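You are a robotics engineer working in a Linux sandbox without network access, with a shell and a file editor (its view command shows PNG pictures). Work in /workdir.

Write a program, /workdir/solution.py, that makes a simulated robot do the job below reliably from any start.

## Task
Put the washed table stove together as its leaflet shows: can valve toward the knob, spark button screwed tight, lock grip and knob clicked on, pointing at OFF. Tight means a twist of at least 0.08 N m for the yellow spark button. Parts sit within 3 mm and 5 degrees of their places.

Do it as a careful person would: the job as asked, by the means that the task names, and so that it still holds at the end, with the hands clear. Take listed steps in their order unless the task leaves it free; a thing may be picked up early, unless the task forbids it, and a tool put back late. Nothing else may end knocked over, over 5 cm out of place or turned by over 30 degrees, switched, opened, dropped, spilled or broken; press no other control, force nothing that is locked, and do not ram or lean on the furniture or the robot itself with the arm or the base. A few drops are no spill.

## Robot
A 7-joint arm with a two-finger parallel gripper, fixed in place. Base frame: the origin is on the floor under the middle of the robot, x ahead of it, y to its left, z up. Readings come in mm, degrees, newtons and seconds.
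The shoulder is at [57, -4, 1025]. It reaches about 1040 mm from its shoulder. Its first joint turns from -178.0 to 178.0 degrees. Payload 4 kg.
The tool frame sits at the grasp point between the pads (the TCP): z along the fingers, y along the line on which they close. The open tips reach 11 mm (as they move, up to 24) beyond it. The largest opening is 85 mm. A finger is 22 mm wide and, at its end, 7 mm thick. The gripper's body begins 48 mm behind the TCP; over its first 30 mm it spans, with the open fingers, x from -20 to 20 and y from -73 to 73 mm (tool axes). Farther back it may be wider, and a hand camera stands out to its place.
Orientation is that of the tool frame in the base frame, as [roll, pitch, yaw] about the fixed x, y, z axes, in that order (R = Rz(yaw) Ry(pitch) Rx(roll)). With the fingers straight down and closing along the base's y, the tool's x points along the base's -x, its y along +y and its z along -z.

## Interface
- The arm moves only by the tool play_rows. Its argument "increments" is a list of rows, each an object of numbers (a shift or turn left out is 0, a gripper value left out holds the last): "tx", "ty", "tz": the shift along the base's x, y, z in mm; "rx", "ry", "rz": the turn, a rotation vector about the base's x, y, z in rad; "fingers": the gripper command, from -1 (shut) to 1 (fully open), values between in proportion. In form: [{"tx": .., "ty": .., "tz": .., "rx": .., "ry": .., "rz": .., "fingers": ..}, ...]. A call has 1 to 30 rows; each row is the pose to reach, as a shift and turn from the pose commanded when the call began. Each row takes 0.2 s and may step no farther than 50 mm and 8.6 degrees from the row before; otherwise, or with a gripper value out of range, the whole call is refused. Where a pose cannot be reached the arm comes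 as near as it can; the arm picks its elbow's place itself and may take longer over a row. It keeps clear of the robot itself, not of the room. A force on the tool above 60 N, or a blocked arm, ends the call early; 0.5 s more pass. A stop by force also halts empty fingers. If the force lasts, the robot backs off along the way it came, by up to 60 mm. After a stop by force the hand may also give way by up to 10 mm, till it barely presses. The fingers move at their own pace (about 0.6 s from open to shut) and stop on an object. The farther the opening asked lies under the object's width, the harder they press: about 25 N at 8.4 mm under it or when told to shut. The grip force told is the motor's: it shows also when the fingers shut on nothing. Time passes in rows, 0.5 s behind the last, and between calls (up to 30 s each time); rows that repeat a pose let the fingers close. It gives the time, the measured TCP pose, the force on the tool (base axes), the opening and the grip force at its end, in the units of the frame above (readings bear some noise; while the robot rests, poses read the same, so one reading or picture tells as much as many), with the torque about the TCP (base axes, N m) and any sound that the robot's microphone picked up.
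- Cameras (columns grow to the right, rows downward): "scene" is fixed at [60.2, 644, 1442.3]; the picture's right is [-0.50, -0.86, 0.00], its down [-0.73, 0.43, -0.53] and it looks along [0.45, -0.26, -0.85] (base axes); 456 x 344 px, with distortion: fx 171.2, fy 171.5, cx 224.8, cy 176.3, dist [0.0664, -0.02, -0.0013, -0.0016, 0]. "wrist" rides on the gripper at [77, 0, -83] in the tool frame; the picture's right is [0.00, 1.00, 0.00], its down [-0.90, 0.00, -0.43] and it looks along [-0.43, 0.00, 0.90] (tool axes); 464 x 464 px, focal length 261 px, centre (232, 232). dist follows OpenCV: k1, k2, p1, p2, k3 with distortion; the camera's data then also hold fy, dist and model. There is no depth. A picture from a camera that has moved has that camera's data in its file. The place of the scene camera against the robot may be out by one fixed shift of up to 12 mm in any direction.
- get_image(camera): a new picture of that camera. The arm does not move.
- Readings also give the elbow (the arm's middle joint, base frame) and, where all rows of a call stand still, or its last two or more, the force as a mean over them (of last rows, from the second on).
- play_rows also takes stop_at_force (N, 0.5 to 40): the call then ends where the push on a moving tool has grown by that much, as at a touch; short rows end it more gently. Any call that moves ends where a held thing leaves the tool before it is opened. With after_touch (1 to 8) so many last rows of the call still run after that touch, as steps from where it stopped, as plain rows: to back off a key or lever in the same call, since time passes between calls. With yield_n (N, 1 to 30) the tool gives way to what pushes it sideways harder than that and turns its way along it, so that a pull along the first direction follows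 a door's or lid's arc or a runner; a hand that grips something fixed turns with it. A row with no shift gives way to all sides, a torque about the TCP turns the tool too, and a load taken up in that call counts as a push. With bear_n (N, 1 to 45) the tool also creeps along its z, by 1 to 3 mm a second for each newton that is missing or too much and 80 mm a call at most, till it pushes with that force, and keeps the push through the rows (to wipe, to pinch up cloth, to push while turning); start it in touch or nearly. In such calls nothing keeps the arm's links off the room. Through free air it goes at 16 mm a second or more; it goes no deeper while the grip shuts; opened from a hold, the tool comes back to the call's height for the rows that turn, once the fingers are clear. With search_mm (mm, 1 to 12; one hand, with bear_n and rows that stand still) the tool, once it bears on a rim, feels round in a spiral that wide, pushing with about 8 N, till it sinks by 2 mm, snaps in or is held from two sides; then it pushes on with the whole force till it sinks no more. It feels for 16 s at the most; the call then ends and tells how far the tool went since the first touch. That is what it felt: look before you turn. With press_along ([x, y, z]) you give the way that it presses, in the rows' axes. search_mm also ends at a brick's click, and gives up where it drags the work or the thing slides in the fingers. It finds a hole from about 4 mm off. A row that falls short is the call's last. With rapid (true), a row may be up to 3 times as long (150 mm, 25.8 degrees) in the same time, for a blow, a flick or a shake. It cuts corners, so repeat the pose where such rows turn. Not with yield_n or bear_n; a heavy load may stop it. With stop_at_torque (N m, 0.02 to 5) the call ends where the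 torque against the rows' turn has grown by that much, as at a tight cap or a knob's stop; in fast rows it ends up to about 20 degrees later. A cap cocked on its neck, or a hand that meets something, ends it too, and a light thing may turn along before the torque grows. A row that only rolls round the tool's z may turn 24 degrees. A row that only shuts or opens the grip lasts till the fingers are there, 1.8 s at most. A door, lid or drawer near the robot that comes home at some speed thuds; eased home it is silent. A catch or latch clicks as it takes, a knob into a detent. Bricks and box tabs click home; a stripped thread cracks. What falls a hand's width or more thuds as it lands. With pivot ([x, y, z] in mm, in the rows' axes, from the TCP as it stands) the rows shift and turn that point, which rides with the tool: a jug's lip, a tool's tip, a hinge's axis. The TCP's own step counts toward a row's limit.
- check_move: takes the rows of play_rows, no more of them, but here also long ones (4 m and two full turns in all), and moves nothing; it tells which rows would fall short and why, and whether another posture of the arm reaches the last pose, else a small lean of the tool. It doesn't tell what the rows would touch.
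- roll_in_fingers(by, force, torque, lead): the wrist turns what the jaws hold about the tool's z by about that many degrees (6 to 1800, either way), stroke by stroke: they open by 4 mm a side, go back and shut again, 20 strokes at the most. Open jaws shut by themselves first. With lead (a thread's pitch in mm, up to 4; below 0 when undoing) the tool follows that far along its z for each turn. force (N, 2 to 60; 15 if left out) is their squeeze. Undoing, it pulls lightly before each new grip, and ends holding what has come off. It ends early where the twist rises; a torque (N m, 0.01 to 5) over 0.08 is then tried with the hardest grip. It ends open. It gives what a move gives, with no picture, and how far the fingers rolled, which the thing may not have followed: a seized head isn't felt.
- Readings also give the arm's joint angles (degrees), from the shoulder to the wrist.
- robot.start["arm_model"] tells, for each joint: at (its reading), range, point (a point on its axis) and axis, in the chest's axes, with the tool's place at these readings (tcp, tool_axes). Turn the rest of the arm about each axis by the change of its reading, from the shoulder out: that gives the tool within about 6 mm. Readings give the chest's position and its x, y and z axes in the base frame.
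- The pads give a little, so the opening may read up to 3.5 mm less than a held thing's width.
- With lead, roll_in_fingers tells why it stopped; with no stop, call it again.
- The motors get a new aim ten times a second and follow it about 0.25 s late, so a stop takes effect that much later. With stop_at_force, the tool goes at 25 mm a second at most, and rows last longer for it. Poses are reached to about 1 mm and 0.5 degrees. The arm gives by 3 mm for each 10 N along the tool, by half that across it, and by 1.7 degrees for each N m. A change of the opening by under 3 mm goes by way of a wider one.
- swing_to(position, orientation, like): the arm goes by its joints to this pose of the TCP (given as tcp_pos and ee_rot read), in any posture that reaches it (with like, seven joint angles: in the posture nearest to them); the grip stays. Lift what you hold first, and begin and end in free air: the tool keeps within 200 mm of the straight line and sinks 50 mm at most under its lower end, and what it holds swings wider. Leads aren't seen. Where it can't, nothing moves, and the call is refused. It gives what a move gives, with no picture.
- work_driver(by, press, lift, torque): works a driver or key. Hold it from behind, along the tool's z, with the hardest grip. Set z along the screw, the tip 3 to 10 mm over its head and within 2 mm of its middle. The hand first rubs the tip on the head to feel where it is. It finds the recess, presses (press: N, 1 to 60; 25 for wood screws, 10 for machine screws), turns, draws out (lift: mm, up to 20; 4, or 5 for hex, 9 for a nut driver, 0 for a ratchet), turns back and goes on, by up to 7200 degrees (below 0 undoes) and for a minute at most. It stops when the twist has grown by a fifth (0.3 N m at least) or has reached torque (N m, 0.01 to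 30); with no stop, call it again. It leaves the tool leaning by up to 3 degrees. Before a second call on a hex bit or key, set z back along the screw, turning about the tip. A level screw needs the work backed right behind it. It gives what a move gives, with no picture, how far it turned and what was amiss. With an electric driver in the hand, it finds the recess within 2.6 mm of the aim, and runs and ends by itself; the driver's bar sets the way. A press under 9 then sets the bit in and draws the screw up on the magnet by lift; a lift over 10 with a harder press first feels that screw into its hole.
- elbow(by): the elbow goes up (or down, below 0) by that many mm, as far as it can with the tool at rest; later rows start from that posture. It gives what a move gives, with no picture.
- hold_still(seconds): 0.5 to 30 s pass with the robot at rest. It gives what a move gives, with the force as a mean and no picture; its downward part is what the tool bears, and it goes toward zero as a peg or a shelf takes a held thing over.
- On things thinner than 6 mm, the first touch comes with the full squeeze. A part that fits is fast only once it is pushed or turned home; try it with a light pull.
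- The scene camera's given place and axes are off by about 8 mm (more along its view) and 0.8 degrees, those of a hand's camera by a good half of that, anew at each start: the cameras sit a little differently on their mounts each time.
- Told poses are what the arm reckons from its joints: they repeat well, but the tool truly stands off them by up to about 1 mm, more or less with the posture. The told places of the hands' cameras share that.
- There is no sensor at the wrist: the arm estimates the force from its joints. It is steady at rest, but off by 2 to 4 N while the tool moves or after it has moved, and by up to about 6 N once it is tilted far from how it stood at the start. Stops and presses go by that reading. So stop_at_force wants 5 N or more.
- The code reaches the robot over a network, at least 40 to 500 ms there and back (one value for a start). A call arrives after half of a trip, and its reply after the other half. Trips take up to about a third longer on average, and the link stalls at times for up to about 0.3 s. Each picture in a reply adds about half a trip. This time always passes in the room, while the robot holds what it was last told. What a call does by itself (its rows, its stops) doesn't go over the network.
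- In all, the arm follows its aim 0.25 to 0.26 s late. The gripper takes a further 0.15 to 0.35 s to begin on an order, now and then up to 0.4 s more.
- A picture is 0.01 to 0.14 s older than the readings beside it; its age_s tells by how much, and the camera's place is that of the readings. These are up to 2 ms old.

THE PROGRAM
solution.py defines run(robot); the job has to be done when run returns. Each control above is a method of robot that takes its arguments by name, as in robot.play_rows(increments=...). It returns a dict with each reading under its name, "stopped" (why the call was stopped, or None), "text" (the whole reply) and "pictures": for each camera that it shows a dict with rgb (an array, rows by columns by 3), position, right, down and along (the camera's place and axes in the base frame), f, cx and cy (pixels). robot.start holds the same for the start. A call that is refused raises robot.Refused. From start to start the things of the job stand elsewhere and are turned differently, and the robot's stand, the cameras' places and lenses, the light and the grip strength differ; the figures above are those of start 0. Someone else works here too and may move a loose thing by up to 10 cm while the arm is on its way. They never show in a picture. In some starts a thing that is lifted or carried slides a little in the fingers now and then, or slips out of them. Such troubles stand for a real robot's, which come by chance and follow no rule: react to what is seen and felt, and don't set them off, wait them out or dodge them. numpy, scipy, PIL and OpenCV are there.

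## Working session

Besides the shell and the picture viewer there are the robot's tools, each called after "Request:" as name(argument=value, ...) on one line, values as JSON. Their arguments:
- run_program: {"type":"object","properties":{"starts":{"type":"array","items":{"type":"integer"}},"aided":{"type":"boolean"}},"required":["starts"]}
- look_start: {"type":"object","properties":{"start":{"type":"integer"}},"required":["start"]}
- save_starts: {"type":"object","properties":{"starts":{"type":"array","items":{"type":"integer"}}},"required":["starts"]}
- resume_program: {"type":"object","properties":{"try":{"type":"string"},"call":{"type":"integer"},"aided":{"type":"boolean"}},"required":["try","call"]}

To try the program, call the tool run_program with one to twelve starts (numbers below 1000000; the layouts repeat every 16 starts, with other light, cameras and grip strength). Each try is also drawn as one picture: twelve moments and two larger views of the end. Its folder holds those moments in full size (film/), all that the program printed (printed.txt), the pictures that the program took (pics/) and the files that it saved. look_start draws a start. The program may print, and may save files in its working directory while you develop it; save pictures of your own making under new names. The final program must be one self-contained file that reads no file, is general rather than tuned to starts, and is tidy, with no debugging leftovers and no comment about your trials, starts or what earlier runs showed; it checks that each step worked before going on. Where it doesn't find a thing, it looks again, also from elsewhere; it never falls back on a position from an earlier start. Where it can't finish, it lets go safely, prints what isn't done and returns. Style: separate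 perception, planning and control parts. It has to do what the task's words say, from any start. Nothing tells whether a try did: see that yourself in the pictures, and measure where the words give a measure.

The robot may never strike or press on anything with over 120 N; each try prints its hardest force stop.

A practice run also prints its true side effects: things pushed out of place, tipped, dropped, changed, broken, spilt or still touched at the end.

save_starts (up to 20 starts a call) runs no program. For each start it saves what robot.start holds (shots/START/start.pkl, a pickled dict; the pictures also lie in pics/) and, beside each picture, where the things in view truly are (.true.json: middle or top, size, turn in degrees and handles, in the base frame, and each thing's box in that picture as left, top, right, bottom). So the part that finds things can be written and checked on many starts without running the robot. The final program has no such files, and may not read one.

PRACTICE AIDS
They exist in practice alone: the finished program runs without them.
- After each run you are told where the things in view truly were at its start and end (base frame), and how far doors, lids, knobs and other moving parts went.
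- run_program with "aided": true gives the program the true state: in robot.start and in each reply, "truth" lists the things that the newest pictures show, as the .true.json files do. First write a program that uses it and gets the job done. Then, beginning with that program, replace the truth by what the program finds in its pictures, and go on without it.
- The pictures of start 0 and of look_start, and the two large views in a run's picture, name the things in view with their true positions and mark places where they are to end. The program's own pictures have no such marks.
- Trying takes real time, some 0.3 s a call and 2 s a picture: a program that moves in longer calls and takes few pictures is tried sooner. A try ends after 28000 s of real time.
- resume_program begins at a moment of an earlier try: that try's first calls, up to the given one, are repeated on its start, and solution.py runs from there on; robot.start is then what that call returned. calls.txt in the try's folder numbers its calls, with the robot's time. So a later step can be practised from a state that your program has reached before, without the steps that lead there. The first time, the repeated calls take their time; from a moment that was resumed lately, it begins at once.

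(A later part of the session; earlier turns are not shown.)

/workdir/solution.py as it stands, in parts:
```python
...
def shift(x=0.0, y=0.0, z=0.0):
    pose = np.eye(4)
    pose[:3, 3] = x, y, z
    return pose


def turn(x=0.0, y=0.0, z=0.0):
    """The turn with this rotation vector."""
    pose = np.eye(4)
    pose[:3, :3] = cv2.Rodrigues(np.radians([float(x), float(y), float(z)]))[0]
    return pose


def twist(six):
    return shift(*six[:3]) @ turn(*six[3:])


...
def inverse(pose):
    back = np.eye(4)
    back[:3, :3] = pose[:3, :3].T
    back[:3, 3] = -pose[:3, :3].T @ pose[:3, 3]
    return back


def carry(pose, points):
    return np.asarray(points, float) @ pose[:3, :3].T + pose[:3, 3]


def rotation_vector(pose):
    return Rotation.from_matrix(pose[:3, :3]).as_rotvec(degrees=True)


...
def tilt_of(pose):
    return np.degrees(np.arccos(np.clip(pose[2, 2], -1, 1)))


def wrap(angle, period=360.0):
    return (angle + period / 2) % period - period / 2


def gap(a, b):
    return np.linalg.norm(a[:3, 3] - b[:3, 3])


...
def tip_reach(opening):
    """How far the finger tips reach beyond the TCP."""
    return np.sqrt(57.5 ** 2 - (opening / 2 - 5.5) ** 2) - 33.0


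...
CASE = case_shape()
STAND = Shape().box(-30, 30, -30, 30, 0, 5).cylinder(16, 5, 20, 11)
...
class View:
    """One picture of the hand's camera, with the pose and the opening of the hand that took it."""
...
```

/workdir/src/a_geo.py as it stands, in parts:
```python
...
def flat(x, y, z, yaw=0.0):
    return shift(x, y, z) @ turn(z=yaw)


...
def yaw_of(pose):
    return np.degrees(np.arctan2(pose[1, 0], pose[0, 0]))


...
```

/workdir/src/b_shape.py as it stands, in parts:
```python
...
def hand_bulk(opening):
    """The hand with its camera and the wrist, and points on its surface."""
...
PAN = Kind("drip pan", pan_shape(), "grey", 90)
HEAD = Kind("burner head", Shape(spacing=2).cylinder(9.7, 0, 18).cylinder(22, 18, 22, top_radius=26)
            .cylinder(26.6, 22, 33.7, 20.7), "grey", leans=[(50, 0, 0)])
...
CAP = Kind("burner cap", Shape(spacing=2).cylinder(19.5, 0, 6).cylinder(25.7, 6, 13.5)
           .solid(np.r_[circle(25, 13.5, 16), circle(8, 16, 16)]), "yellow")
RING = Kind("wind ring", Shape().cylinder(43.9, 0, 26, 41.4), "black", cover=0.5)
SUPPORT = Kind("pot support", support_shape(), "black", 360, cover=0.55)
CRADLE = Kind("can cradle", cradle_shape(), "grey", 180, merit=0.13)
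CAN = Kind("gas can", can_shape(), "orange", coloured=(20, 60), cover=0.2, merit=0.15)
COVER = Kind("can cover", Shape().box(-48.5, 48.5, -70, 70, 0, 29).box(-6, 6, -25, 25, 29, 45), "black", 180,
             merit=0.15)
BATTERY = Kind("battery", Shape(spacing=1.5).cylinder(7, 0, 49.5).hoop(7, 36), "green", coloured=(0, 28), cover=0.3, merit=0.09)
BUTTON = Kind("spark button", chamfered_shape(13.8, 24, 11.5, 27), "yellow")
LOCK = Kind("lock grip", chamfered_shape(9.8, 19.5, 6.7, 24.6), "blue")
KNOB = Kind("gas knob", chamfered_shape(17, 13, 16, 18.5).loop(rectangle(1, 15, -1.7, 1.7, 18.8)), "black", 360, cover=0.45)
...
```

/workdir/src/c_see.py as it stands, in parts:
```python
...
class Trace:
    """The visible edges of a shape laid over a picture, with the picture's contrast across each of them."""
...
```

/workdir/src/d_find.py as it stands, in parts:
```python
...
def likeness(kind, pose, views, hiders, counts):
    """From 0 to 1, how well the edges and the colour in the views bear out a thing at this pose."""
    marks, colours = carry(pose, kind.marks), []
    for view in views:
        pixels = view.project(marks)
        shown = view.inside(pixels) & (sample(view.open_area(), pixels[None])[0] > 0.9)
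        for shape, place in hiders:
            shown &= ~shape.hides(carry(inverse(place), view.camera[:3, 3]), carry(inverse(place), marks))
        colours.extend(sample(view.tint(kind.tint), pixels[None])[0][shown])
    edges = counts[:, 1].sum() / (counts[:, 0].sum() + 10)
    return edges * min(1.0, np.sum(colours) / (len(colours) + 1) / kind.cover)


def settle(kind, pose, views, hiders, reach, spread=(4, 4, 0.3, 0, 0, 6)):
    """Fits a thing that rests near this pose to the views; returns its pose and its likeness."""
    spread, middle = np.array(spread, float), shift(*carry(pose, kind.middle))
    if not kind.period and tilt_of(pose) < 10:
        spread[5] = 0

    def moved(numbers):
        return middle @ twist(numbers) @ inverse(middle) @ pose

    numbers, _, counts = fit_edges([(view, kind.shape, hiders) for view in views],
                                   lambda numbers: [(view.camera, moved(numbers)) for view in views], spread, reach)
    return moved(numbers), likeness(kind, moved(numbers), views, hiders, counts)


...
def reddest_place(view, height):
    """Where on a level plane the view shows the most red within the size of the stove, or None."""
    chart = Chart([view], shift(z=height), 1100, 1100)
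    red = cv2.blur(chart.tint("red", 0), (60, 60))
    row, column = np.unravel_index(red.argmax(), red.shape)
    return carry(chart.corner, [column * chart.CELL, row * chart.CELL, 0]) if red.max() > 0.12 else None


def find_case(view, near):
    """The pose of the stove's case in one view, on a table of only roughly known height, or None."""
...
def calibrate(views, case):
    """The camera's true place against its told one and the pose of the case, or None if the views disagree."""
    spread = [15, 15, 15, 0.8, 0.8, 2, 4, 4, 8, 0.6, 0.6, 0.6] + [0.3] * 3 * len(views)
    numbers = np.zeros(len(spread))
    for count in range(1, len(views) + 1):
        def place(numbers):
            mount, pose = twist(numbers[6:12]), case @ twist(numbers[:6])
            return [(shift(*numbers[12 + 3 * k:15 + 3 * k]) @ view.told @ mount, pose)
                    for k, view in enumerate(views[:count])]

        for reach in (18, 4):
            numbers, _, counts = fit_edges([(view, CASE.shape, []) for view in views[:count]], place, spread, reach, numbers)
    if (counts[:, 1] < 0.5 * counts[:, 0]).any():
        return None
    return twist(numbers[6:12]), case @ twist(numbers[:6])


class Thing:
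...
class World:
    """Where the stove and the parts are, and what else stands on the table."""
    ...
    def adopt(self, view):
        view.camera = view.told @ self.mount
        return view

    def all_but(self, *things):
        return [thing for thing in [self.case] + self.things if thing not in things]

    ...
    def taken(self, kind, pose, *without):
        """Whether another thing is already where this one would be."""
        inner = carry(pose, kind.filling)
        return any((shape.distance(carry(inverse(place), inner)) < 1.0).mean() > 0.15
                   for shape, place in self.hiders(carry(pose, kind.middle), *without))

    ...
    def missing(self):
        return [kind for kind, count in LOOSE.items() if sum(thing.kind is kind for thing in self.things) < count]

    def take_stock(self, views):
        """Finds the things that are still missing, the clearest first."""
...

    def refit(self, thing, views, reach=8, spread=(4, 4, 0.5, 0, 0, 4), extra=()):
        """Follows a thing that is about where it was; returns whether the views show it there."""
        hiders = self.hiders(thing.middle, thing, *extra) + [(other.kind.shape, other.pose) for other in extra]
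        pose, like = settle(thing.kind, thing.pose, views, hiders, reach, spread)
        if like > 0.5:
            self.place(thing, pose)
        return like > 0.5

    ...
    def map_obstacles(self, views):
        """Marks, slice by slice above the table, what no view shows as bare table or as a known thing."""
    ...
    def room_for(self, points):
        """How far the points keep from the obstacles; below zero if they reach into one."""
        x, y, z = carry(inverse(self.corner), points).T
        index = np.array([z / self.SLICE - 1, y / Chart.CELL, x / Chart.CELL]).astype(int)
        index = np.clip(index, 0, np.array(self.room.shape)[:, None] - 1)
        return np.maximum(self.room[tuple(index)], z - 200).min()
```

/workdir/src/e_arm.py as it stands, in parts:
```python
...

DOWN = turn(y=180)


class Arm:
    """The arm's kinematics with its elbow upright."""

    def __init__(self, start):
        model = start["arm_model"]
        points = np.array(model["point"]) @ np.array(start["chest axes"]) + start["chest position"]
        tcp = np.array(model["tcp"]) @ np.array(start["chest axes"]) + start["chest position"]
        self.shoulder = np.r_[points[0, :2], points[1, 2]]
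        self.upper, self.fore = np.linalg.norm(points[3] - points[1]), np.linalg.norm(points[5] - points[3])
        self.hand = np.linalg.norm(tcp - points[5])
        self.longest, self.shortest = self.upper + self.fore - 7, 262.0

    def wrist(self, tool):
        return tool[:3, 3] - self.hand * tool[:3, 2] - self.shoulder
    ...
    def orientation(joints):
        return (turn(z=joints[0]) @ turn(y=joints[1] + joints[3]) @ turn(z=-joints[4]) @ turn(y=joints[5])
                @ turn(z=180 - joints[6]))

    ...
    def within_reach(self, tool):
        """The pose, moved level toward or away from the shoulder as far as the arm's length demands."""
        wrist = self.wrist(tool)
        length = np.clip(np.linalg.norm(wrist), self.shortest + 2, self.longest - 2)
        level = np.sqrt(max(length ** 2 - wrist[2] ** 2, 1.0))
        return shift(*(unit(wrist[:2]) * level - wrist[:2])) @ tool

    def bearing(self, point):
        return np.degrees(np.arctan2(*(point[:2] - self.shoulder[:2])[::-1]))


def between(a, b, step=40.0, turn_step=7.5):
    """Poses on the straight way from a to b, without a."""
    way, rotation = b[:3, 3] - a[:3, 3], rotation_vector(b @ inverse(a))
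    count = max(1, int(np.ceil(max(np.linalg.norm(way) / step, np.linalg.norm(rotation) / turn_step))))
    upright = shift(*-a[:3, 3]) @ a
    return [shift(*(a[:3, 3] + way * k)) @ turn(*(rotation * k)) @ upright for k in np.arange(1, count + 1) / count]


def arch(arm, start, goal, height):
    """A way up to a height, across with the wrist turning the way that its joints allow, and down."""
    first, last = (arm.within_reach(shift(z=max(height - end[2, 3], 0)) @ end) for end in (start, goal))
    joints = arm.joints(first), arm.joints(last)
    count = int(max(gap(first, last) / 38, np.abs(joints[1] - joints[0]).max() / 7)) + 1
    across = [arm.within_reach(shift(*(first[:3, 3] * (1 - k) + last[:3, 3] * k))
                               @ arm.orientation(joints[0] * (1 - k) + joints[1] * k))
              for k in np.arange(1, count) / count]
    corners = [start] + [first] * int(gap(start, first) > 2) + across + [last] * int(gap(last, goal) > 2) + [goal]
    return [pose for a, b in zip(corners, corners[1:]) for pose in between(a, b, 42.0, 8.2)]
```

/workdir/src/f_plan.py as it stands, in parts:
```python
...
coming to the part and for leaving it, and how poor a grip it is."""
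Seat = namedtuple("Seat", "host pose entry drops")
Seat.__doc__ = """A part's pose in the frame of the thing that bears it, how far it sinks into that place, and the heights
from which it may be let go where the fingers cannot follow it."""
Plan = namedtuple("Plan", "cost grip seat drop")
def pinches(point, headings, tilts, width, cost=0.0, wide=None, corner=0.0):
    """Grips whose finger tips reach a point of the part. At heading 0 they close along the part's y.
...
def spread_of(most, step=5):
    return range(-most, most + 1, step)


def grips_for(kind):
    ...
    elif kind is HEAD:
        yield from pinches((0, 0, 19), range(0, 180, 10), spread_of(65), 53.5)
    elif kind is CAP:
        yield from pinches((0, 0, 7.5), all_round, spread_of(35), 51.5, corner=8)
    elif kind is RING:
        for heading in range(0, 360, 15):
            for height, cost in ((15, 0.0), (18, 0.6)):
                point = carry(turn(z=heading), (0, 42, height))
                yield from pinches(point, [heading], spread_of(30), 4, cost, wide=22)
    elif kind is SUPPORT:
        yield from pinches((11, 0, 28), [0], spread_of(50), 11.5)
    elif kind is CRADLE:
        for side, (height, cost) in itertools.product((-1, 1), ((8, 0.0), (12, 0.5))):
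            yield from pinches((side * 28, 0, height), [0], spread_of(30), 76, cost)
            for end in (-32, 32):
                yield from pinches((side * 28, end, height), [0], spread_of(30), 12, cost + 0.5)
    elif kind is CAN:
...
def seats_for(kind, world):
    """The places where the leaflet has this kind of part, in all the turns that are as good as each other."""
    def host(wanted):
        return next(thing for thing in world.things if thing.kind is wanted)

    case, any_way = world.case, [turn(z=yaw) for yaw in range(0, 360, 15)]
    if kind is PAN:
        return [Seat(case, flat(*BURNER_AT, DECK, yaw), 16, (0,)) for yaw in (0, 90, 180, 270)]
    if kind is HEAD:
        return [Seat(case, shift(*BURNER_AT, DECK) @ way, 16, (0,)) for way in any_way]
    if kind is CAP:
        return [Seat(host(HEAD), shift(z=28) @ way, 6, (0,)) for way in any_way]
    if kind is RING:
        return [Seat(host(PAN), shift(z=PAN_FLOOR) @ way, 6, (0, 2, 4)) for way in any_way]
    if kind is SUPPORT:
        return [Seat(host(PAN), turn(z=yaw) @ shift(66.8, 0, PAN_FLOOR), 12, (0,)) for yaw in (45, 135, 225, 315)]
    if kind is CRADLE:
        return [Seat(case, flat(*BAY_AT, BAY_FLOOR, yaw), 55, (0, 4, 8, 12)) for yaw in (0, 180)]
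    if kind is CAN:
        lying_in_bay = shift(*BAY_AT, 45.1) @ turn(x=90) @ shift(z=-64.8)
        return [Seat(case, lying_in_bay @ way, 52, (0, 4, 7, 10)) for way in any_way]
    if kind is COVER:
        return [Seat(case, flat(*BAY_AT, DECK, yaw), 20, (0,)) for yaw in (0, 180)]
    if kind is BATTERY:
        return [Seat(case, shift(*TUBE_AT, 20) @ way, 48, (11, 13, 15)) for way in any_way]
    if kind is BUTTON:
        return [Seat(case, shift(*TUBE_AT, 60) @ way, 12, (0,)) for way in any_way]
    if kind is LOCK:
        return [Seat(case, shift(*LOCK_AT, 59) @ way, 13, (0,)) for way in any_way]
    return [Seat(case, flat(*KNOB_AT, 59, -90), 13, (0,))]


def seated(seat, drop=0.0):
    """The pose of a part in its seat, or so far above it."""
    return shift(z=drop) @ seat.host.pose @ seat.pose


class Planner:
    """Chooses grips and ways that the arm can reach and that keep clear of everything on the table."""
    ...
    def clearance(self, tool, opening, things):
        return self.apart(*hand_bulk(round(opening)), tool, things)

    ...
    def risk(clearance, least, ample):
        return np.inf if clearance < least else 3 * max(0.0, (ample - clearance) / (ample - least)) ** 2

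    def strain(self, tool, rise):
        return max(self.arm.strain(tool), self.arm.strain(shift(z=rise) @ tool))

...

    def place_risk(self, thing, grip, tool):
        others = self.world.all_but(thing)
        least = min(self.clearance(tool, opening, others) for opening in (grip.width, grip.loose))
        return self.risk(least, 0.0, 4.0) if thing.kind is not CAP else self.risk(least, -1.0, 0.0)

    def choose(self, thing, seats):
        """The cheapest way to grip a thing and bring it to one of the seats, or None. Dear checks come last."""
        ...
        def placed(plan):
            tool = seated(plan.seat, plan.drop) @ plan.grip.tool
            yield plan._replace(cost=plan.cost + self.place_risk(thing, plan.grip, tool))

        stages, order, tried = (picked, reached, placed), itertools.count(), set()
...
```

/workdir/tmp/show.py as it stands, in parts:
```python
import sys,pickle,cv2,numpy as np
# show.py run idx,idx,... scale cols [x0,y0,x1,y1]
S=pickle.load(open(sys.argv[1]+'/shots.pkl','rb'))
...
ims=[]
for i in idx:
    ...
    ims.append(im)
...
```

```bash
cd /workdir && python - <<'EOF'
import re
p='src/d_find.py'; s=open(p).read()
s=s.replace('''def settle(kind, pose, views, hiders, reach, spread=(4, 4, 0.3, 0, 0, 6)):
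    """Fits a thing that rests near this pose to the views; returns its pose and its likeness."""
    spread, middle = np.array(spread, float), shift(*carry(pose, kind.middle))
    if not kind.period and tilt_of(pose) < 10:
        spread[5] = 0

    def moved(numbers):
        return middle @ twist(numbers) @ inverse(middle) @ pose
''','''def settle(kind, pose, views, hiders, reach, spread=(4, 4, 0.3, 0, 0, 6), frame=None):
    """Fits a thing near this pose to the views; returns its pose and its likeness.

    spread tells how far it may be shifted and turned, in a frame that is level at its middle unless one is given.
    """
    spread, frame = np.array(spread, float), shift(*carry(pose, kind.middle)) if frame is None else frame
    if not kind.period and abs(pose[:3, 2] @ frame[:3, 2]) > 0.98:
        spread[5] = 0

    def moved(numbers):
        return frame @ twist(numbers) @ inverse(frame) @ pose
''')
open(p,'w').write(s)

p='src/e_arm.py'; s=open(p).read()
s=s.replace('''        self.longest, self.shortest = self.upper + self.fore - 7, 262.0
''','''        self.longest, self.shortest = self.upper + self.fore - 7, 262.0
        self.camera = inverse(tool_pose(start)) @ View(start["pictures"]["wrist"], tool_pose(start), 85).told
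''')
s=s.replace('''        return np.degrees(np.arctan2(*(point[:2] - self.shoulder[:2])[::-1]))
''','''        return np.degrees(np.arctan2(*(point[:2] - self.shoulder[:2])[::-1]))

    def viewpoint(self, target, distance, side=0, roll=0):
        """An easy pose that aims the hand's camera at a point, leaning sideways and rolled by so much."""
        def aimed(lean):
            tool = turn(z=self.bearing(target)) @ turn(x=side) @ turn(y=-lean) @ turn(z=180 + roll) @ DOWN
            camera = tool @ self.camera
            return self.within_reach(shift(*(target - distance * camera[:3, 2] - camera[:3, 3])) @ tool)

        leans = (0, 5, 10, 15, 20, 25, 30, 35) if roll else (25, 20, 15, 10, 30, 35, 40, 45, 5, 0)
        return min(map(aimed, leans), key=lambda tool: round(self.strain(tool), 1))
''')
s=s.replace('''DOWN = turn(y=180)
''','''DOWN = turn(y=180)


def tool_pose(reading):
    pose = shift(*reading["tcp_pos"])
    pose[:3, :3] = Rotation.from_euler("xyz", reading["ee_rot"], degrees=True).as_matrix()
    return pose
''')
i=s.index('def arch(')
s=s[:i]+'''def crossing(arm, start, goal, height):
    """Poses from above the start to above the goal, on which the wrist turns the way that its joints allow."""
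    first, last = (arm.within_reach(shift(z=max(height - end[2, 3], 0)) @ end) for end in (start, goal))
    joints = arm.joints(first), arm.joints(last)
    count = int(max(gap(first, last) / 38, np.abs(joints[1] - joints[0]).max() / 7)) + 1
    return [first] + [arm.within_reach(shift(*(first[:3, 3] * (1 - k) + last[:3, 3] * k))
                                       @ arm.orientation(joints[0] * (1 - k) + joints[1] * k))
                      for k in np.arange(1, count) / count] + [last]


def through(corners):
    """Rows along straight ways from each pose to the next, that come to rest at the last."""
    return [pose for a, b in zip(corners, corners[1:]) for pose in between(a, b, 42.0, 8.2)] + corners[-1:]
'''
open(p,'w').write(s)

p='src/f_plan.py'; s=open(p).read()
s=s.replace('''Seat = namedtuple("Seat", "host pose entry drops")''','''Seat = namedtuple("Seat", "host pose entry drops room", defaults=((0,), 4.0))''')
s=s.replace('''how far it sinks into that place, and the heights
from which it may be let go where the fingers cannot follow it."""''','''how far it sinks into that place, the heights
from which it may be let go where the fingers cannot follow it, and the most room that they can have there."""''')
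s=s.replace(", (0,)) for",") for").replace(", 13, (0,))]",", 13)]")
s=s.replace("shift(z=28) @ way, 6) for","shift(z=28) @ way, 6, room=0.5) for")
s=s.replace("6, (0, 2, 4)) for","6, (0, 2, 4), 0.5) for").replace("52, (0, 4, 7, 10)) for","52, (0, 4, 7, 10), 1.0) for")
s=s.replace('''    def place_risk(self, thing, grip, tool):
        others = self.world.all_but(thing)
        least = min(self.clearance(tool, opening, others) for opening in (grip.width, grip.loose))
        return self.risk(least, 0.0, 4.0) if thing.kind is not CAP else self.risk(least, -1.0, 0.0)
''','''    def place_risk(self, thing, plan):
        tool, others = seated(plan.seat, plan.drop) @ plan.grip.tool, self.world.all_but(thing)
        least = min(self.clearance(tool, opening, others) for opening in (plan.grip.width, plan.grip.loose))
        return self.risk(least, min(0.0, plan.seat.room - 1.5), plan.seat.room)
''')
s=s.replace('''            tool = seated(plan.seat, plan.drop) @ plan.grip.tool
            yield plan._replace(cost=plan.cost + self.place_risk(thing, plan.grip, tool))
''','''            yield plan._replace(cost=plan.cost + self.place_risk(thing, plan))
''')
s=s.replace("yield from pinches(point, [heading], spread_of(30), 4, cost, wide=22)","yield from pinches(point, [heading], spread_of(30), 2.6, cost, wide=22)")
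s+='''
    def floor(self, *without):
        """The height above which the hand passes over all parts, wherever they may have been put meanwhile."""
        return max(carry(thing.pose, thing.kind.corners)[:, 2].max() for thing in self.world.all_but(*without)) + 15

    def route(self, start, goal, points, floor):
        """Rows up, across and down on which these points in the tool frame keep above the floor and off obstacles."""
        height = min(start[2, 3], goal[2, 3])
        for _ in range(8):
            across = crossing(self.arm, start, goal, height)
            swept = np.concatenate([carry(pose, points) for pose in across])
            short = max(floor - swept[:, 2].min(), 25 * (self.world.room_for(swept) < 8))
            if short < 2:
                break
            height = max(height, min(pose[2, 3] for pose in across)) + short
        return through([start] + across + [goal])
'''
open(p,'w').write(s)
EOF
cat > src/g_hand.py <<'EOF'


# ======================================================================================
# Control
# ======================================================================================

class Trouble(Exception):
    """A step did not go as planned."""


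class Hand:
    """Moves the tool through poses and keeps the newest readings."""

    def __init__(self, robot):
        self.robot, self.reading = robot, robot.start

    @property
    def pose(self):
        return tool_pose(self.reading)

    @property
    def opening(self):
        return self.reading["width"]

    @property
    def force(self):
        return np.array(self.reading["wrist_force"], float)

    def call(self, control, **arguments):
        """Uses a control of the robot; returns why the robot stopped, or None."""
        self.reading = getattr(self.robot, control)(**arguments)
        return self.reading["stopped"]

    def play(self, poses, opening=None, **options):
        """Plays the poses as rows; returns why the robot stopped, or None."""
        origin = self.pose
        for first in range(0, len(poses), 30):
            rows = []
            for pose in poses[first:first + 30]:
                change = np.r_[pose[:3, 3] - origin[:3, 3], np.radians(rotation_vector(pose @ inverse(origin)))]
                rows.append(dict(zip(("tx", "ty", "tz", "rx", "ry", "rz"), change.tolist())))
                if opening is not None:
                    rows[-1]["fingers"] = float(np.clip(opening / 42.5 - 1, -1, 1))
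            stopped = self.call("play_rows", increments=rows, **options)
            origin = poses[first + len(rows) - 1]
            if stopped or (first + 30 < len(poses) and gap(self.pose, origin) > 8):
                return stopped or "a row fell short"
        return None

    def move(self, goal, step=25.0, opening=None):
        stopped = self.play(between(self.pose, goal, step) + [goal], opening)
        if stopped:
            raise Trouble(stopped)

    def feel(self, goal, step, force=8.0):
        """Moves slowly to the goal or to a touch; returns whether the robot stopped."""
        return self.play(between(self.pose, goal, step), stop_at_force=force)

    def fingers(self, opening):
        self.play([self.pose] * 3, opening)

    def swing(self, goal, joints):
        angles = Rotation.from_matrix(goal[:3, :3]).as_euler("xyz", degrees=True)
        return self.call("swing_to", position=goal[:3, 3].tolist(), orientation=angles.tolist(), like=joints.tolist())

    def raise_elbow(self):
        if abs(wrap(self.reading["joint angles"][2])) > 15:
            self.call("elbow", by=150)

    def view(self, camera="wrist"):
        return View(self.robot.get_image(camera=camera)["pictures"][camera], self.pose, self.opening)
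EOF
cat > src/h_job.py <<'EOF'


TABLE_GUESS = 740.0
SURVEY = [(220, -20), (470, -20), (470, -210), (220, -210), (-50, -210), (-320, -210), (-320, -20)]
STEPS = [PAN, HEAD, CAP, RING, SUPPORT, SUPPORT, SUPPORT, SUPPORT, CRADLE, CAN, COVER, BATTERY, BUTTON, LOCK, KNOB]


class Job:
    def __init__(self, robot):
        self.hand, self.arm = Hand(robot), Arm(robot.start)
        self.world = self.planner = self.load = self.held = None

    def glide(self, goal):
        self.hand.play(through([self.hand.pose] + crossing(self.arm, self.hand.pose, goal, 0)[1:]))

    def find_stove(self):
        near = reddest_place(self.hand.view("scene"), TABLE_GUESS + 60)
        first = self.arm.viewpoint(near - [0, 0, 60], 370)
        self.hand.swing(first, self.arm.joints(first))
        views = [self.hand.view()]
        near = reddest_place(views[0], TABLE_GUESS + 60)
        case = find_case(views[0], near - [0, 0, 60])
        for distance, side, roll in ((300, 30, 0), (230, 0, 100), (230, 0, -100), (300, -30, 0)):
            self.glide(self.arm.viewpoint(carry(case, (0, -20, 60)), distance, side, roll))
            views.append(self.hand.view())
        self.world = World(*calibrate(views, case))
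        self.planner = Planner(self.arm, self.world)
        return [self.world.adopt(view) for view in views]

    def survey(self):
        views = self.find_stove()
        for x, y in SURVEY:
            self.glide(self.arm.viewpoint(carry(self.world.case.pose, (x, y, 0)), 370))
            views.append(self.look())
        self.world.take_stock(views)
        self.world.map_obstacles(views)

    def look(self):
        return self.world.adopt(self.hand.view())

    def bulk(self, opening):
        points = hand_bulk(round(opening))[1]
        return np.r_[points, carry(self.held, self.load.kind.corners)] if self.load else points

    def travel(self, goal, opening=None):
        points = self.bulk(max(self.hand.opening, opening or 0))
        rows = self.planner.route(self.hand.pose, goal, points, self.planner.floor(self.load))
        stopped = self.hand.play(rows, opening)
        if stopped or gap(self.hand.pose, goal) > 8:
            raise Trouble(stopped or "the arm fell short")
        self.hand.raise_elbow()

    def above(self, tool, opening):
        lowest = carry(tool, self.bulk(opening))[:, 2].min()
        return self.arm.within_reach(shift(z=max(self.planner.floor(self.load) - lowest, 0)) @ tool)

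    def pick(self, thing, grip):
        hand, world = self.hand, self.world
        self.travel(self.above(thing.pose @ grip.tool, grip.wide), grip.wide)
        if not world.refit(thing, [self.look()]):
            raise Trouble("not where it was")
        tool = thing.pose @ grip.tool
        top = carry(thing.pose, thing.kind.corners)[:, 2].max()
        lowest = carry(tool, (0, 0, tip_reach(grip.wide)))[2] - 11 * np.hypot(*tool[:2, 2])
        hand.move(shift(z=top + 12 - lowest) @ tool)
        if not world.refit(thing, [self.look()]):
            raise Trouble("not where it was")
        tool = thing.pose @ grip.tool
        hand.move(shift(z=top + 6 - lowest) @ tool)
        if hand.feel(tool, 4):
            raise Trouble("the fingers met something")
        hand.fingers(0)
        world.refit(thing, [self.look()], 5, (2, 2, 0.5, 1, 1, 3))
        self.load, self.held = thing, inverse(hand.pose) @ thing.pose
        hand.move(shift(z=25) @ hand.pose, 6)

    def follow_load(self, view, grip):
        thing = self.load
        pose = view.tool @ self.held
        frame = shift(*carry(pose, grip.touch)) @ shift(*-view.tool[:3, 3]) @ view.tool
        thing.pose, like = settle(thing.kind, pose, [view], [], 6, (1, 0.3, 1, 0.5, 3, 0.5), frame)
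        print("   slid", twist_of(inverse(frame) @ thing.pose @ inverse(pose) @ frame), round(like, 2))
        self.held = inverse(view.tool) @ thing.pose

    def put(self, thing, plan):
        hand, world, seat = self.hand, self.world, plan.seat
        goal = self.above(seated(seat, seat.entry + 15) @ inverse(self.held), hand.opening)
        self.travel(goal)
        for height in (seat.entry + 8, seat.entry + 3):
            view = self.look()
            self.follow_load(view, plan.grip)
            if not world.refit(world.case, [view], 8, (3, 3, 0.5, 0, 0, 1)):
                raise Trouble("the stove is not where it was")
            if seat.host is not world.case:
                world.refit(seat.host, [view], 4, (1, 1, 0.3, 0, 0, 1))
            hand.move(seated(seat, height) @ inverse(self.held))
        hand.move(seated(seat, height) @ inverse(self.held))
        stopped = hand.feel(seated(seat, plan.drop - (0 if plan.drop else 3)) @ inverse(self.held), 1.5)
        print("   ended", stopped, twist_of(inverse(seated(seat)) @ hand.pose @ self.held))
        self.look()
        if thing.kind in (LOCK, KNOB):
            hand.play([hand.pose] * 12, bear_n=25, press_along=[0, 0, -1])
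            print("   pressed", twist_of(inverse(seated(seat)) @ hand.pose @ self.held))
        if thing.kind is BUTTON:
            hand.call("roll_in_fingers", by=1080, force=25, torque=0.15, lead=2)
        hand.fingers(plan.grip.loose)
        thing.pose, thing.fitted, self.load = seated(seat), True, None
        hand.move(shift(z=35) @ hand.pose, 6)
        hand.move(shift(z=40) @ hand.pose)
        pose = thing.pose
        world.refit(thing, [self.look()], 6, (2, 2, 1, 2, 2, 3))
        print("   rests", twist_of(inverse(pose) @ thing.pose))

    def step(self, kind):
        world = self.world
        seats = [seat for seat in seats_for(kind, world) if kind is not SUPPORT or not world.taken(kind, seated(seat))]
        if kind is SUPPORT:
            seats = [max(seats, key=lambda seat: np.linalg.norm(seated(seat)[:3, 3] - self.arm.shoulder))]
        options = [(self.planner.choose(thing, seats), thing) for thing in world.things
                   if thing.kind is kind and not thing.fitted]
        plan, thing = min((pair for pair in options if pair[0]), key=lambda pair: pair[0].cost)
        print("PLAN", kind.name, round(plan.cost, 2), "tilt", round(tilt_of(thing.pose @ plan.grip.tool @ DOWN)),
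              "width", plan.grip.width, "drop", plan.drop)
        self.pick(thing, plan.grip)
        self.put(thing, plan)
EOF
cat > src/z_debug.py <<'EOF'


# ---------------------------------------------------------------- development only
import pickle, time, traceback, base64, zlib
np.set_printoptions(precision=1, suppress=True, linewidth=220)
KEY={'pan':PAN,'burner head':HEAD,'burner cap':CAP,'wind ring':RING,'pot support':SUPPORT,'cradle':CRADLE,'gas can':CAN,'can cover':COVER,'battery':BATTERY,'spark':BUTTON,'lock grip':LOCK,'gas knob':KNOB,'stove case':CASE,'drying':STAND}
KINDS={k.name:k for k in KEY.values()}
LOG=dict(calls=0,shots=[],truth=None,job=None,tag='')
def twist_of(p): return np.r_[p[:3,3],rotation_vector(p)]
def state(job):
    w=job.world
    if w is None: return None
    return dict(mount=w.mount,case=w.case.pose,table=w.table,things=[(t.kind.name,t.pose,t.fitted) for t in w.things],
                load=w.things.index(job.load) if job.load else None,held=job.held)
_call=Hand.call
def call(self,control,**a):
    r=_call(self,control,**a); LOG['calls']+=1; d=self.reading
    extra={k:v for k,v in d.items() if k not in('t','tcp_pos','ee_rot','wrist_force','moment','width','finger_force','joint angles','elbow',"joints allow a turn about the tool's z of",'stopped','text','pictures','truth','chest position','chest axes')}
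    print(f" #{LOG['calls']} {control[:5]}{len(a.get('increments',[])) or ''} t={d['t']:.0f} z={d['tcp_pos'][2]:.1f} F={np.array(d['wrist_force'])} w={d['width']}/{d['finger_force']} q3={d['joint angles'][2]:.0f}",r or '',extra or '')
    if r or control=='roll_in_fingers' or 'bear_n' in a: print('     TEXT',d['text'].split('tcp_pos')[0][:600].replace('\n',' | '))
    return r
Hand.call=call
def view(self,camera='wrist'):
    L=self.robot.get_image(camera=camera); LOG['calls']+=1; pic=L['pictures'][camera]; LOG['truth']=L.get('truth')
    LOG['shots'].append(dict(pic,tag=f"#{LOG['calls']} {LOG['tag']}",truth=L.get('truth'),state=state(LOG['job']),**{k:self.reading[k] for k in('tcp_pos','ee_rot','width','joint angles')}))
    print(f" #{LOG['calls']} picture {len(LOG['shots'])-1}")
    return View(pic,self.pose,self.opening)
Hand.view=view
def truth_of(thing):
    c=[t for t in LOG['truth'] or [] for k,K in KEY.items() if k in t['name'] and K is thing.kind]
    return min(c,key=lambda t:np.linalg.norm(thing.middle-t['centre'])) if c else None
_refit=World.refit
def refit(self,thing,views,*a,**k):
    global settle
    old=thing.pose; keep=settle; got=[]
    def spy(*a,**k): r=keep(*a,**k); got.append(r[1]); return r
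    settle=spy; r=_refit(self,thing,views,*a,**k); settle=keep; t=truth_of(thing)
    print('   refit',thing.kind.name,r,round(got[-1],2),twist_of(inverse(old)@thing.pose),*(('err',thing.middle-t['centre'],'tilt',t['tilt']) if t else ()))
    return r
World.refit=refit
RESUME=None
FIRST,LAST=0,15
def run(robot):
    states={}; t0=time.process_time()
    if RESUME:
        s=pickle.loads(zlib.decompress(base64.b64decode(RESUME))); job=Job.__new__(Job); job.hand=Hand(robot); job.arm=Arm.__new__(Arm); job.arm.__dict__.update(s['arm'])
        w=job.world=World(s['mount'],s['case']); w.table=s['table']; w.corner,w.room=s['corner'],s['room'].astype(float); LOG['calls']=s['calls']
        for k,p,f in s['things']: w.things.append(Thing(KINDS[k],p)); w.things[-1].fitted=f
        job.planner=Planner(job.arm,w); job.load=job.held=None
    else: job=Job(robot)
    LOG['job']=job
    try:
        if not RESUME:
            job.survey(); w=job.world
            print('mount',twist_of(w.mount),'case',twist_of(w.case.pose),'missing',[k.name for k in w.missing()])
        for i in range(FIRST,LAST):
            states[i]=dict(state(job),calls=LOG['calls'],arm=job.arm.__dict__,corner=job.world.corner,room=np.clip(job.world.room,-100,100).astype(np.int8))
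            LOG['tag']=STEPS[i].name; print('STEP',i,'calls',LOG['calls']); job.step(STEPS[i])
    except Exception: traceback.print_exc(file=__import__('sys').stdout)
    print('cpu',time.process_time()-t0)
    pickle.dump(LOG['shots'],open('shots.pkl','wb')); pickle.dump(states,open('states.pkl','wb'))
EOF
cat > mk.py <<'EOF'
# mk.py [final] | [first last [run]] : builds solution.py
import sys,glob,pickle,base64,zlib
a=sys.argv[1:]
files=sorted(glob.glob('/workdir/src/[a-y]_*.py')); s=''.join(open(f).read() for f in files)
if a[:1]!=['final']:
    d=open('/workdir/src/z_debug.py').read()
    if len(a)>=2: d=d.replace('FIRST,LAST=0,15',f'FIRST,LAST={a[0]},{a[1]}')
    if len(a)>=3:
        st=pickle.load(open(f'/workdir/runs/{a[2]}/states.pkl','rb'))[int(a[0])]; print('resume at call',st['calls'])
        d=d.replace('RESUME=None','RESUME='+repr(base64.b64encode(zlib.compress(pickle.dumps(st)))))
    s+=d
compile(s,'solution.py','exec'); open('/workdir/solution.py','w').write(s); print(s.count('\n'),'lines')
EOF
python mk.py 0 4 && python -c "import solution" && cd tmp && python - <<'EOF'
from dev import *
for n in range(16):
    V=survey(n); seen={}
    for i,v in enumerate(V):
        for t in v.truth:
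            if 'support' in t['name']: continue
            if t['name'] in seen and np.linalg.norm(np.subtract(seen[t['name']],t['centre']))>3: print(n,i,t['name'],seen[t['name']],t['centre'])
            seen[t['name']]=t['centre']
EOF
```

```text
1386 lines
```

Request:
run_program(starts=[8], aided=true)

```text
start 8: the program ran to its end; ended at 81 s after 37 calls; force stops 0; side effects: st pan is still touched; picture: runs/009_start8/film.png
truly, at the start (base frame, mm): red stove case middle [323.0, 489.0, 777.0], turned -43.0 degrees; steel drip pan middle [133.0, 693.0, 749.0], turned -40.0 degrees; grey burner head middle [174.0, 384.0, 757.0], turned -44.0 degrees; brass burner cap middle [116.0, 431.0, 748.0], turned -45.0 degrees; black wind ring middle [36.0, 483.0, 753.0], turned 40.0 degrees; pot support middle [107.0, 360.0, 764.0], turned -56.0 degrees; pot support middle [221.0, 351.0, 764.0], turned -131.0 degrees; pot support middle [348.0, 231.0, 764.0], turned -127.0 degrees; pot support middle [455.0, 33.0, 764.0], turned 135.0 degrees; grey can cradle middle [484.0, 320.0, 754.0], turned -63.0 degrees; orange gas can middle [402.0, 180.0, 805.0], turned -141.0 degrees; black can cover middle [676.0, 276.0, 762.0], turned 62.0 degrees; green battery middle [523.0, 213.0, 765.0], turned -125.0 degrees; gas knob middle [272.0, 244.0, 749.0], turned 173.0 degrees; blue lock grip middle [595.0, 172.0, 752.0], turned 155.0 degrees; yellow spark button middle [422.0, 98.0, 753.0], turned 32.0 degrees
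truly, at the end (base frame, mm): red stove case middle [323.0, 489.0, 777.0], turned -43.0 degrees; steel drip pan middle [294.0, 535.0, 894.0], turned -43.0 degrees; grey burner head middle [174.0, 384.0, 757.0], turned -44.0 degrees; brass burner cap middle [116.0, 431.0, 748.0], turned -45.0 degrees; black wind ring middle [36.0, 483.0, 753.0], turned 40.0 degrees; pot support middle [107.0, 360.0, 764.0], turned -56.0 degrees; pot support middle [221.0, 351.0, 764.0], turned -131.0 degrees; pot support middle [455.0, 33.0, 764.0], turned 135.0 degrees; grey can cradle middle [484.0, 320.0, 754.0], turned -63.0 degrees; orange gas can middle [402.0, 180.0, 805.0], turned -141.0 degrees; black can cover middle [676.0, 276.0, 762.0], turned 62.0 degrees; stove leaflet middle [547.0, 614.0, 873.0], turned -39.0 degrees; drying stand middle [-14.0, 601.0, 750.0], turned -45.0 degrees
=-20  
 #7 picture 3
 #8 play_29 t=29 z=928.4 F=[1.4 0.  0.2] w=85.2/0.1 q3=30  
 #9 picture 4
 #10 play_15 t=34 z=970.1 F=[-1.7  0.2 -2.9] w=85.2/0.0 q3=3  
 #11 picture 5
 #12 play_9 t=38 z=1003.0 F=[-2.3  0.5 -1.5] w=85.2/0.0 q3=2  
 #13 picture 6
 #14 play_8 t=41 z=1001.9 F=[-1.1  1.7 -1.3] w=85.2/0.1 q3=10  
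 #15 picture 7
 #16 play_6 t=44 z=1002.0 F=[-0.6  1.1  0.1] w=85.2/0.1 q3=16  
 #17 picture 8
 #18 play_8 t=47 z=1001.9 F=[-0.6  0.5 -1.5] w=85.2/0.0 q3=-0  
 #19 picture 9
 #20 play_8 t=50 z=1001.7 F=[-1.4 -0.4 -2.2] w=85.2/0.1 q3=-20  
 #21 picture 10
 #22 play_8 t=53 z=1000.9 F=[-0.5 -0.5 -2.8] w=85.2/0.2 q3=-34  
 #23 picture 11
 #24 play_6 t=56 z=1001.9 F=[-0.7  1.5 -2.1] w=85.2/0.1 q3=-27  
 #25 picture 12
mount [-2.8  1.5  4.4  0.1 -0.1 -0.1] case [323.6 489.8 739.6   0.2  -0.1 -43.5] missing []
STEP 0 calls 25
PLAN drip pan 0.02 tilt 5 width 79 drop 0
 #26 play_9 t=64 z=896.1 F=[-0.7  1.  -1.6] w=85.2/0.0 q3=-18  {'mean force': [-1.13, 0.4, -1.26]}
 #27 elbow t=66 z=896.6 F=[-0.1  0.6  0.4] w=85.2/0.0 q3=-3  {'out of reach, approached as far as the arm can': 'row 1'}
 #28 picture 13
   refit drip pan True 0.75 [ 0.1 -0.2 -0.7 -0.  -0.  -0. ] err [ 0.9  1.  -0.6] tilt 0
 #29 play_6 t=68 z=781.6 F=[-0.7  0.6  0.6] w=85.2/0.1 q3=-3  
 #30 picture 14
   refit drip pan True 0.72 [-0.  -0.1 -0.   0.   0.   0.1] err [ 0.9  0.9 -0.6] tilt 0
 #31 play_2 t=70 z=775.7 F=[ 0.5 -1.8 -0.3] w=85.2/0.0 q3=-3  
 #32 play_5 t=72 z=756.3 F=[0.1 0.4 0.6] w=85.2/0.0 q3=-3  
 #33 play_3 t=74 z=758.9 F=[-2.1 -0.8  1.7] w=77.2/32.4 q3=-3  {'mean force': [-1.47, -0.56, 0.35]}
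 #34 picture 15
   refit drip pan True 0.58 [ 0.1 -0.   0.2  0.   0.   0. ] err [-0.   0.8 -0.5] tilt 0
 #35 play_6 t=77 z=782.0 F=[-0.8 -1.5 -2.2] w=77.2/32.5 q3=-3  
 #36 play_11 t=80 z=903.7 F=[-1.5  0.7 -3.1] w=77.2/32.8 q3=-5  {'mean force': [-0.66, 0.67, -3.51]}
 #37 picture 16
   slid [-0.1 -0.  -0.1 -0.   0.  -0.1] 0.61
   refit stove case False 0.0 [0. 0. 0. 0. 0. 0.] err [0.5 0.8 2.5] tilt 0
Traceback (most recent call last):
  File "solution.py", line 1383, in run
    LOG['tag']=STEPS[i].name; print('STEP',i,'calls',LOG['calls']); job.step(STEPS[i])
                                                                    ~~~~~~~~^^^^^^^^^^
  File "solution.py", line 1325, in step
    self.put(thing, plan)
    ~~~~~~~~^^^^^^^^^^^^^
  File "solution.py", line 1293, in put
    raise Trouble("the stove is not where it was")
<run_path>.Trouble: the stove is not where it was
cpu 12.137421701
```

```bash
cd /workdir && python tmp/show.py runs/009_start8 13,14,15,16 1 4
```

```text
(no output)
```

View /workdir/tmp/v.png

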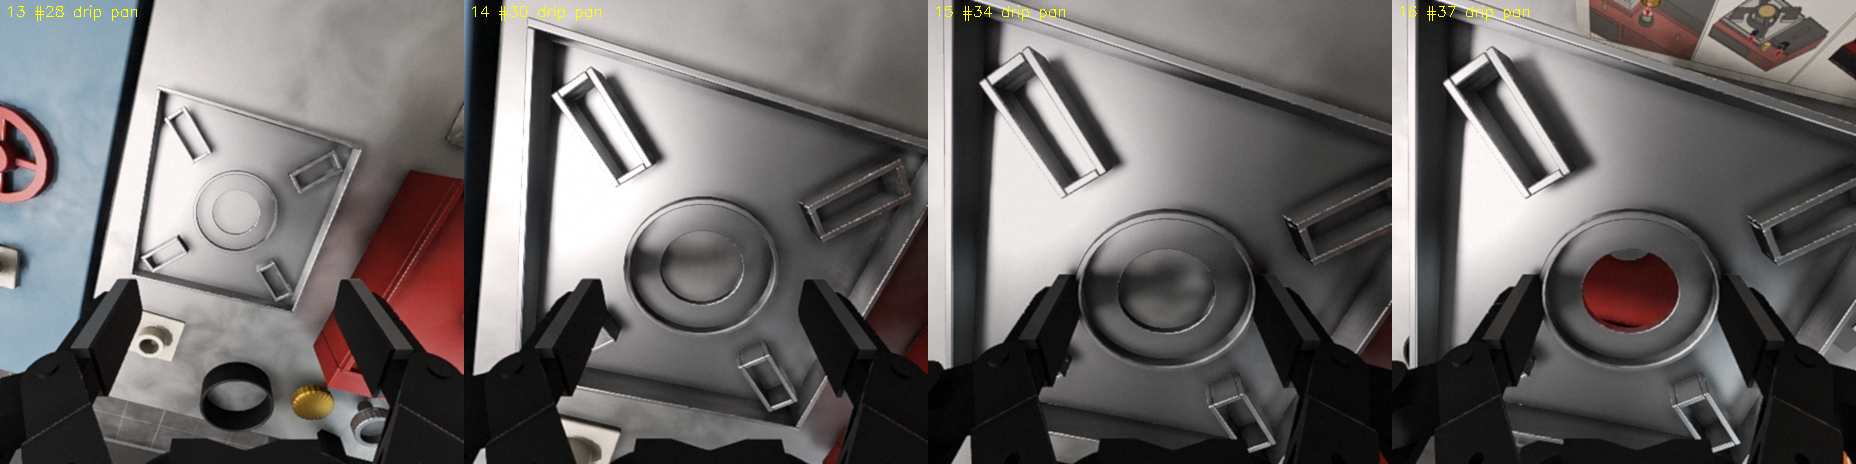

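```bash
cd /workdir && python - <<'EOF'
p='src/d_find.py'; s=open(p).read()
s=s.replace("return edges * min(1.0, np.sum(colours) / (len(colours) + 1) / kind.cover)","return edges * min(1.0, (np.sum(colours) / kind.cover + 1) / (len(colours) + 1))")
s=s.replace("spread = [15, 15, 15, 0.8, 0.8, 2, 4, 4, 8, 0.6, 0.6, 0.6] + [0.3] * 3 * len(views)\n    numbers = np.zeros(len(spread))",
"spread = [15, 15, 15, 0, 0, 2, 4, 4, 8, 0.6, 0.6, 0.6] + [0.3] * 3 * len(views)\n    numbers, case = np.zeros(len(spread)), flat(*case[:3, 3], yaw_of(case))")
s=s.replace('''    def refit(self, thing, views, reach=8, spread=(4, 4, 0.5, 0, 0, 4), extra=()):
        """Follows a thing that is about where it was; returns whether the views show it there."""
        hiders = self.hiders(thing.middle, thing, *extra) + [(other.kind.shape, other.pose) for other in extra]
        pose, like = settle(thing.kind, thing.pose, views, hiders, reach, spread)
''','''    def shown(self, thing, view):
        """How many edge points of a thing the view should show."""
        return len(Trace(view, view.camera, thing.kind.shape, thing.pose, self.hiders(thing.middle, thing), 1).points)

    def refit(self, thing, views, reach=8, spread=(4, 4, 0, 0, 0, 4)):
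        """Follows a thing that is about where it was; returns whether the views show it there."""
        pose, like = settle(thing.kind, thing.pose, views, self.hiders(thing.middle, thing), reach, spread)
''')
s=s.replace("spread=(4, 4, 0.3, 0, 0, 6), frame=None","spread=(4, 4, 0, 0, 0, 6), frame=None")
open(p,'w').write(s)
p='src/h_job.py'; s=open(p).read()
s=s.replace('''            if not world.refit(world.case, [view], 8, (3, 3, 0.5, 0, 0, 1)):
                raise Trouble("the stove is not where it was")
''','''            print("   shown", world.shown(world.case, view))
            world.refit(world.case, [view], 8, (3, 3, 0, 0, 0, 0.3))
''').replace("(1, 1, 0.3, 0, 0, 1)","(1, 1, 0, 0, 0, 1)").replace("(2, 2, 0.5, 1, 1, 3)","(2, 2, 0.2, 0.5, 0.5, 3)")
open(p,'w').write(s)
p='src/z_debug.py'; s=open(p).read()
s=s.replace("'chest axes')}","'chest axes','mean force')}")
open(p,'w').write(s)
EOF
python mk.py 0 8
```

```text
1389 lines
```

Request:
run_program(starts=[8], aided=true)

```text
start 8: the program ran to its end; ended at 320 s after 175 calls; force stops 0; side effects: none; picture: runs/010_start8/film.png
truly, at the start (base frame, mm): red stove case middle [323.0, 489.0, 777.0], turned -43.0 degrees; steel drip pan middle [133.0, 693.0, 749.0], turned -40.0 degrees; grey burner head middle [174.0, 384.0, 757.0], turned -44.0 degrees; brass burner cap middle [116.0, 431.0, 748.0], turned -45.0 degrees; black wind ring middle [36.0, 483.0, 753.0], turned 40.0 degrees; pot support middle [107.0, 360.0, 764.0], turned -56.0 degrees; pot support middle [221.0, 351.0, 764.0], turned -131.0 degrees; pot support middle [348.0, 231.0, 764.0], turned -127.0 degrees; pot support middle [455.0, 33.0, 764.0], turned 135.0 degrees; grey can cradle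 middle [484.0, 320.0, 754.0], turned -63.0 degrees; orange gas can middle [402.0, 180.0, 805.0], turned -141.0 degrees; black can cover middle [676.0, 276.0, 762.0], turned 62.0 degrees; green battery middle [523.0, 213.0, 765.0], turned -125.0 degrees; gas knob middle [272.0, 244.0, 749.0], turned 173.0 degrees; blue lock grip middle [595.0, 172.0, 752.0], turned 155.0 degrees; yellow spark button middle [422.0, 98.0, 753.0], turned 32.0 degrees
truly, at the end (base frame, mm): red stove case middle [323.0, 489.0, 777.0], turned -43.0 degrees; steel drip pan middle [294.0, 535.0, 807.0], turned -43.0 degrees; grey burner head middle [293.0, 534.0, 815.0], turned -44.0 degrees; brass burner cap middle [293.0, 534.0, 834.0], turned -45.0 degrees; black wind ring middle [295.0, 536.0, 815.0], turned 42.0 degrees; pot support middle [227.0, 533.0, 826.0], turned -178.0 degrees; pot support middle [362.0, 538.0, 826.0], turned 2.0 degrees; pot support middle [348.0, 231.0, 764.0], turned -127.0 degrees; pot support middle [292.0, 603.0, 826.0], turned 92.0 degrees; grey can cradle middle [484.0, 320.0, 754.0], turned -63.0 degrees; orange gas can middle [402.0, 180.0, 805.0], turned -141.0 degrees; black can cover middle [676.0, 276.0, 762.0], turned 62.0 degrees; drying stand middle [-14.0, 601.0, 750.0], turned -45.0 degrees; stove leaflet middle [547.0, 614.0, 873.0], turned -39.0 degrees; red handwheel middle [-30.0, 829.0, 749.0], turned -45.0 degrees
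t True 0.57 [ 0.3  2.1  0.  -0.  -0.1  1. ] err [ 0.8  0.7 -0.3] tilt 1
 #162 play_6 t=298 z=817.7 F=[-1.6 -0.1 -2.3] w=12.0/33.3 q3=-3  
 #163 play_21 t=303 z=935.8 F=[ 1.5 -2.1 -0.3] w=12.0/32.7 q3=22  
 #164 elbow t=305 z=935.8 F=[ 0.3 -3.  -1. ] w=12.0/32.4 q3=8  {'out of reach, approached as far as the arm can': 'row 1'}
 #165 picture 58
   slid [-0.3 -0.5  0.4 -0.4 -1.3 -0.8] 0.22
   shown 169
   refit stove case True 0.66 [ 0.1  1.1  0.   0.   0.  -0.1] err [1.1 1.  2.6] tilt 0
   refit drip pan True 0.78 [-0.1 -0.3 -0.  -0.  -0.   0.3] err [ 1.2  1.1 -0.6] tilt 0
 #166 play_4 t=307 z=874.6 F=[ 0.7 -0.6  0.3] w=12.0/32.5 q3=8  
 #167 picture 59
   slid [ 0.2 -0.2 -0.2 -0.1  0.3 -0.2] 0.37
   shown 58
   refit stove case True 0.64 [ 0.4  0.1  0.   0.   0.  -0.1] err [1.5 0.7 2.6] tilt 0
   refit drip pan True 0.72 [-0.5 -0.2 -0.   0.   0.  -0. ] err [ 1.1  1.1 -0.6] tilt 0
 #168 play_2 t=309 z=868.9 F=[ 0.8 -0.1 -2. ] w=12.0/32.5 q3=7  
 #169 play_2 t=311 z=868.9 F=[ 0.1 -1.6 -0.4] w=12.0/33.0 q3=7  
 #170 play_13 t=313 z=866.1 F=[-0.1 -2.2  0.8] w=12.0/32.5 q3=8 stopped in row 7: the force on the tool changed by as much as was asked; the commanded pose now lies on the row's line, as far along as the tool got {'stopped in row 7': "the force on the tool changed by as much as was asked; the commanded pose now lies on the row's line, as far along as the tool got"}
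     TEXT t: 312.9 | 
   ended stopped in row 7: the force on the tool changed by as much as was asked; the commanded pose now lies on the row's line, as far along as the tool got [-0.2  0.  12.2  0.1 -0.  -0.2]
 #171 picture 60
 #172 play_3 t=315 z=866.1 F=[-0.2 -1.2  0. ] w=16.8/0.1 q3=8  
 #173 play_7 t=318 z=901.4 F=[-0.2  0.  -1.5] w=16.8/0.1 q3=8  
 #174 play_3 t=319 z=941.3 F=[-0.3 -1.  -2. ] w=16.8/0.1 q3=8  
 #175 picture 61
   refit pot support True 0.7 [0.4 0.1 0.  0.3 1.1 1. ] err [ 0.6  1.  -0.7] tilt 0
   rests [0.4 0.1 0.  0.3 1.1 1. ]
STEP 7 calls 175
Traceback (most recent call last):
  File "solution.py", line 1386, in run
    LOG['tag']=STEPS[i].name; print('STEP',i,'calls',LOG['calls']); job.step(STEPS[i])
                                                                    ~~~~~~~~^^^^^^^^^^
  File "solution.py", line 1324, in step
    plan, thing = min((pair for pair in options if pair[0]), key=lambda pair: pair[0].cost)
                  ~~~^^^^^^^^^^^^^^^^^^^^^^^^^^^^^^^^^^^^^^^^^^^^^^^^^^^^^^^^^^^^^^^^^^^^^^
ValueError: min() iterable argument is empty
cpu 23.415704597
```

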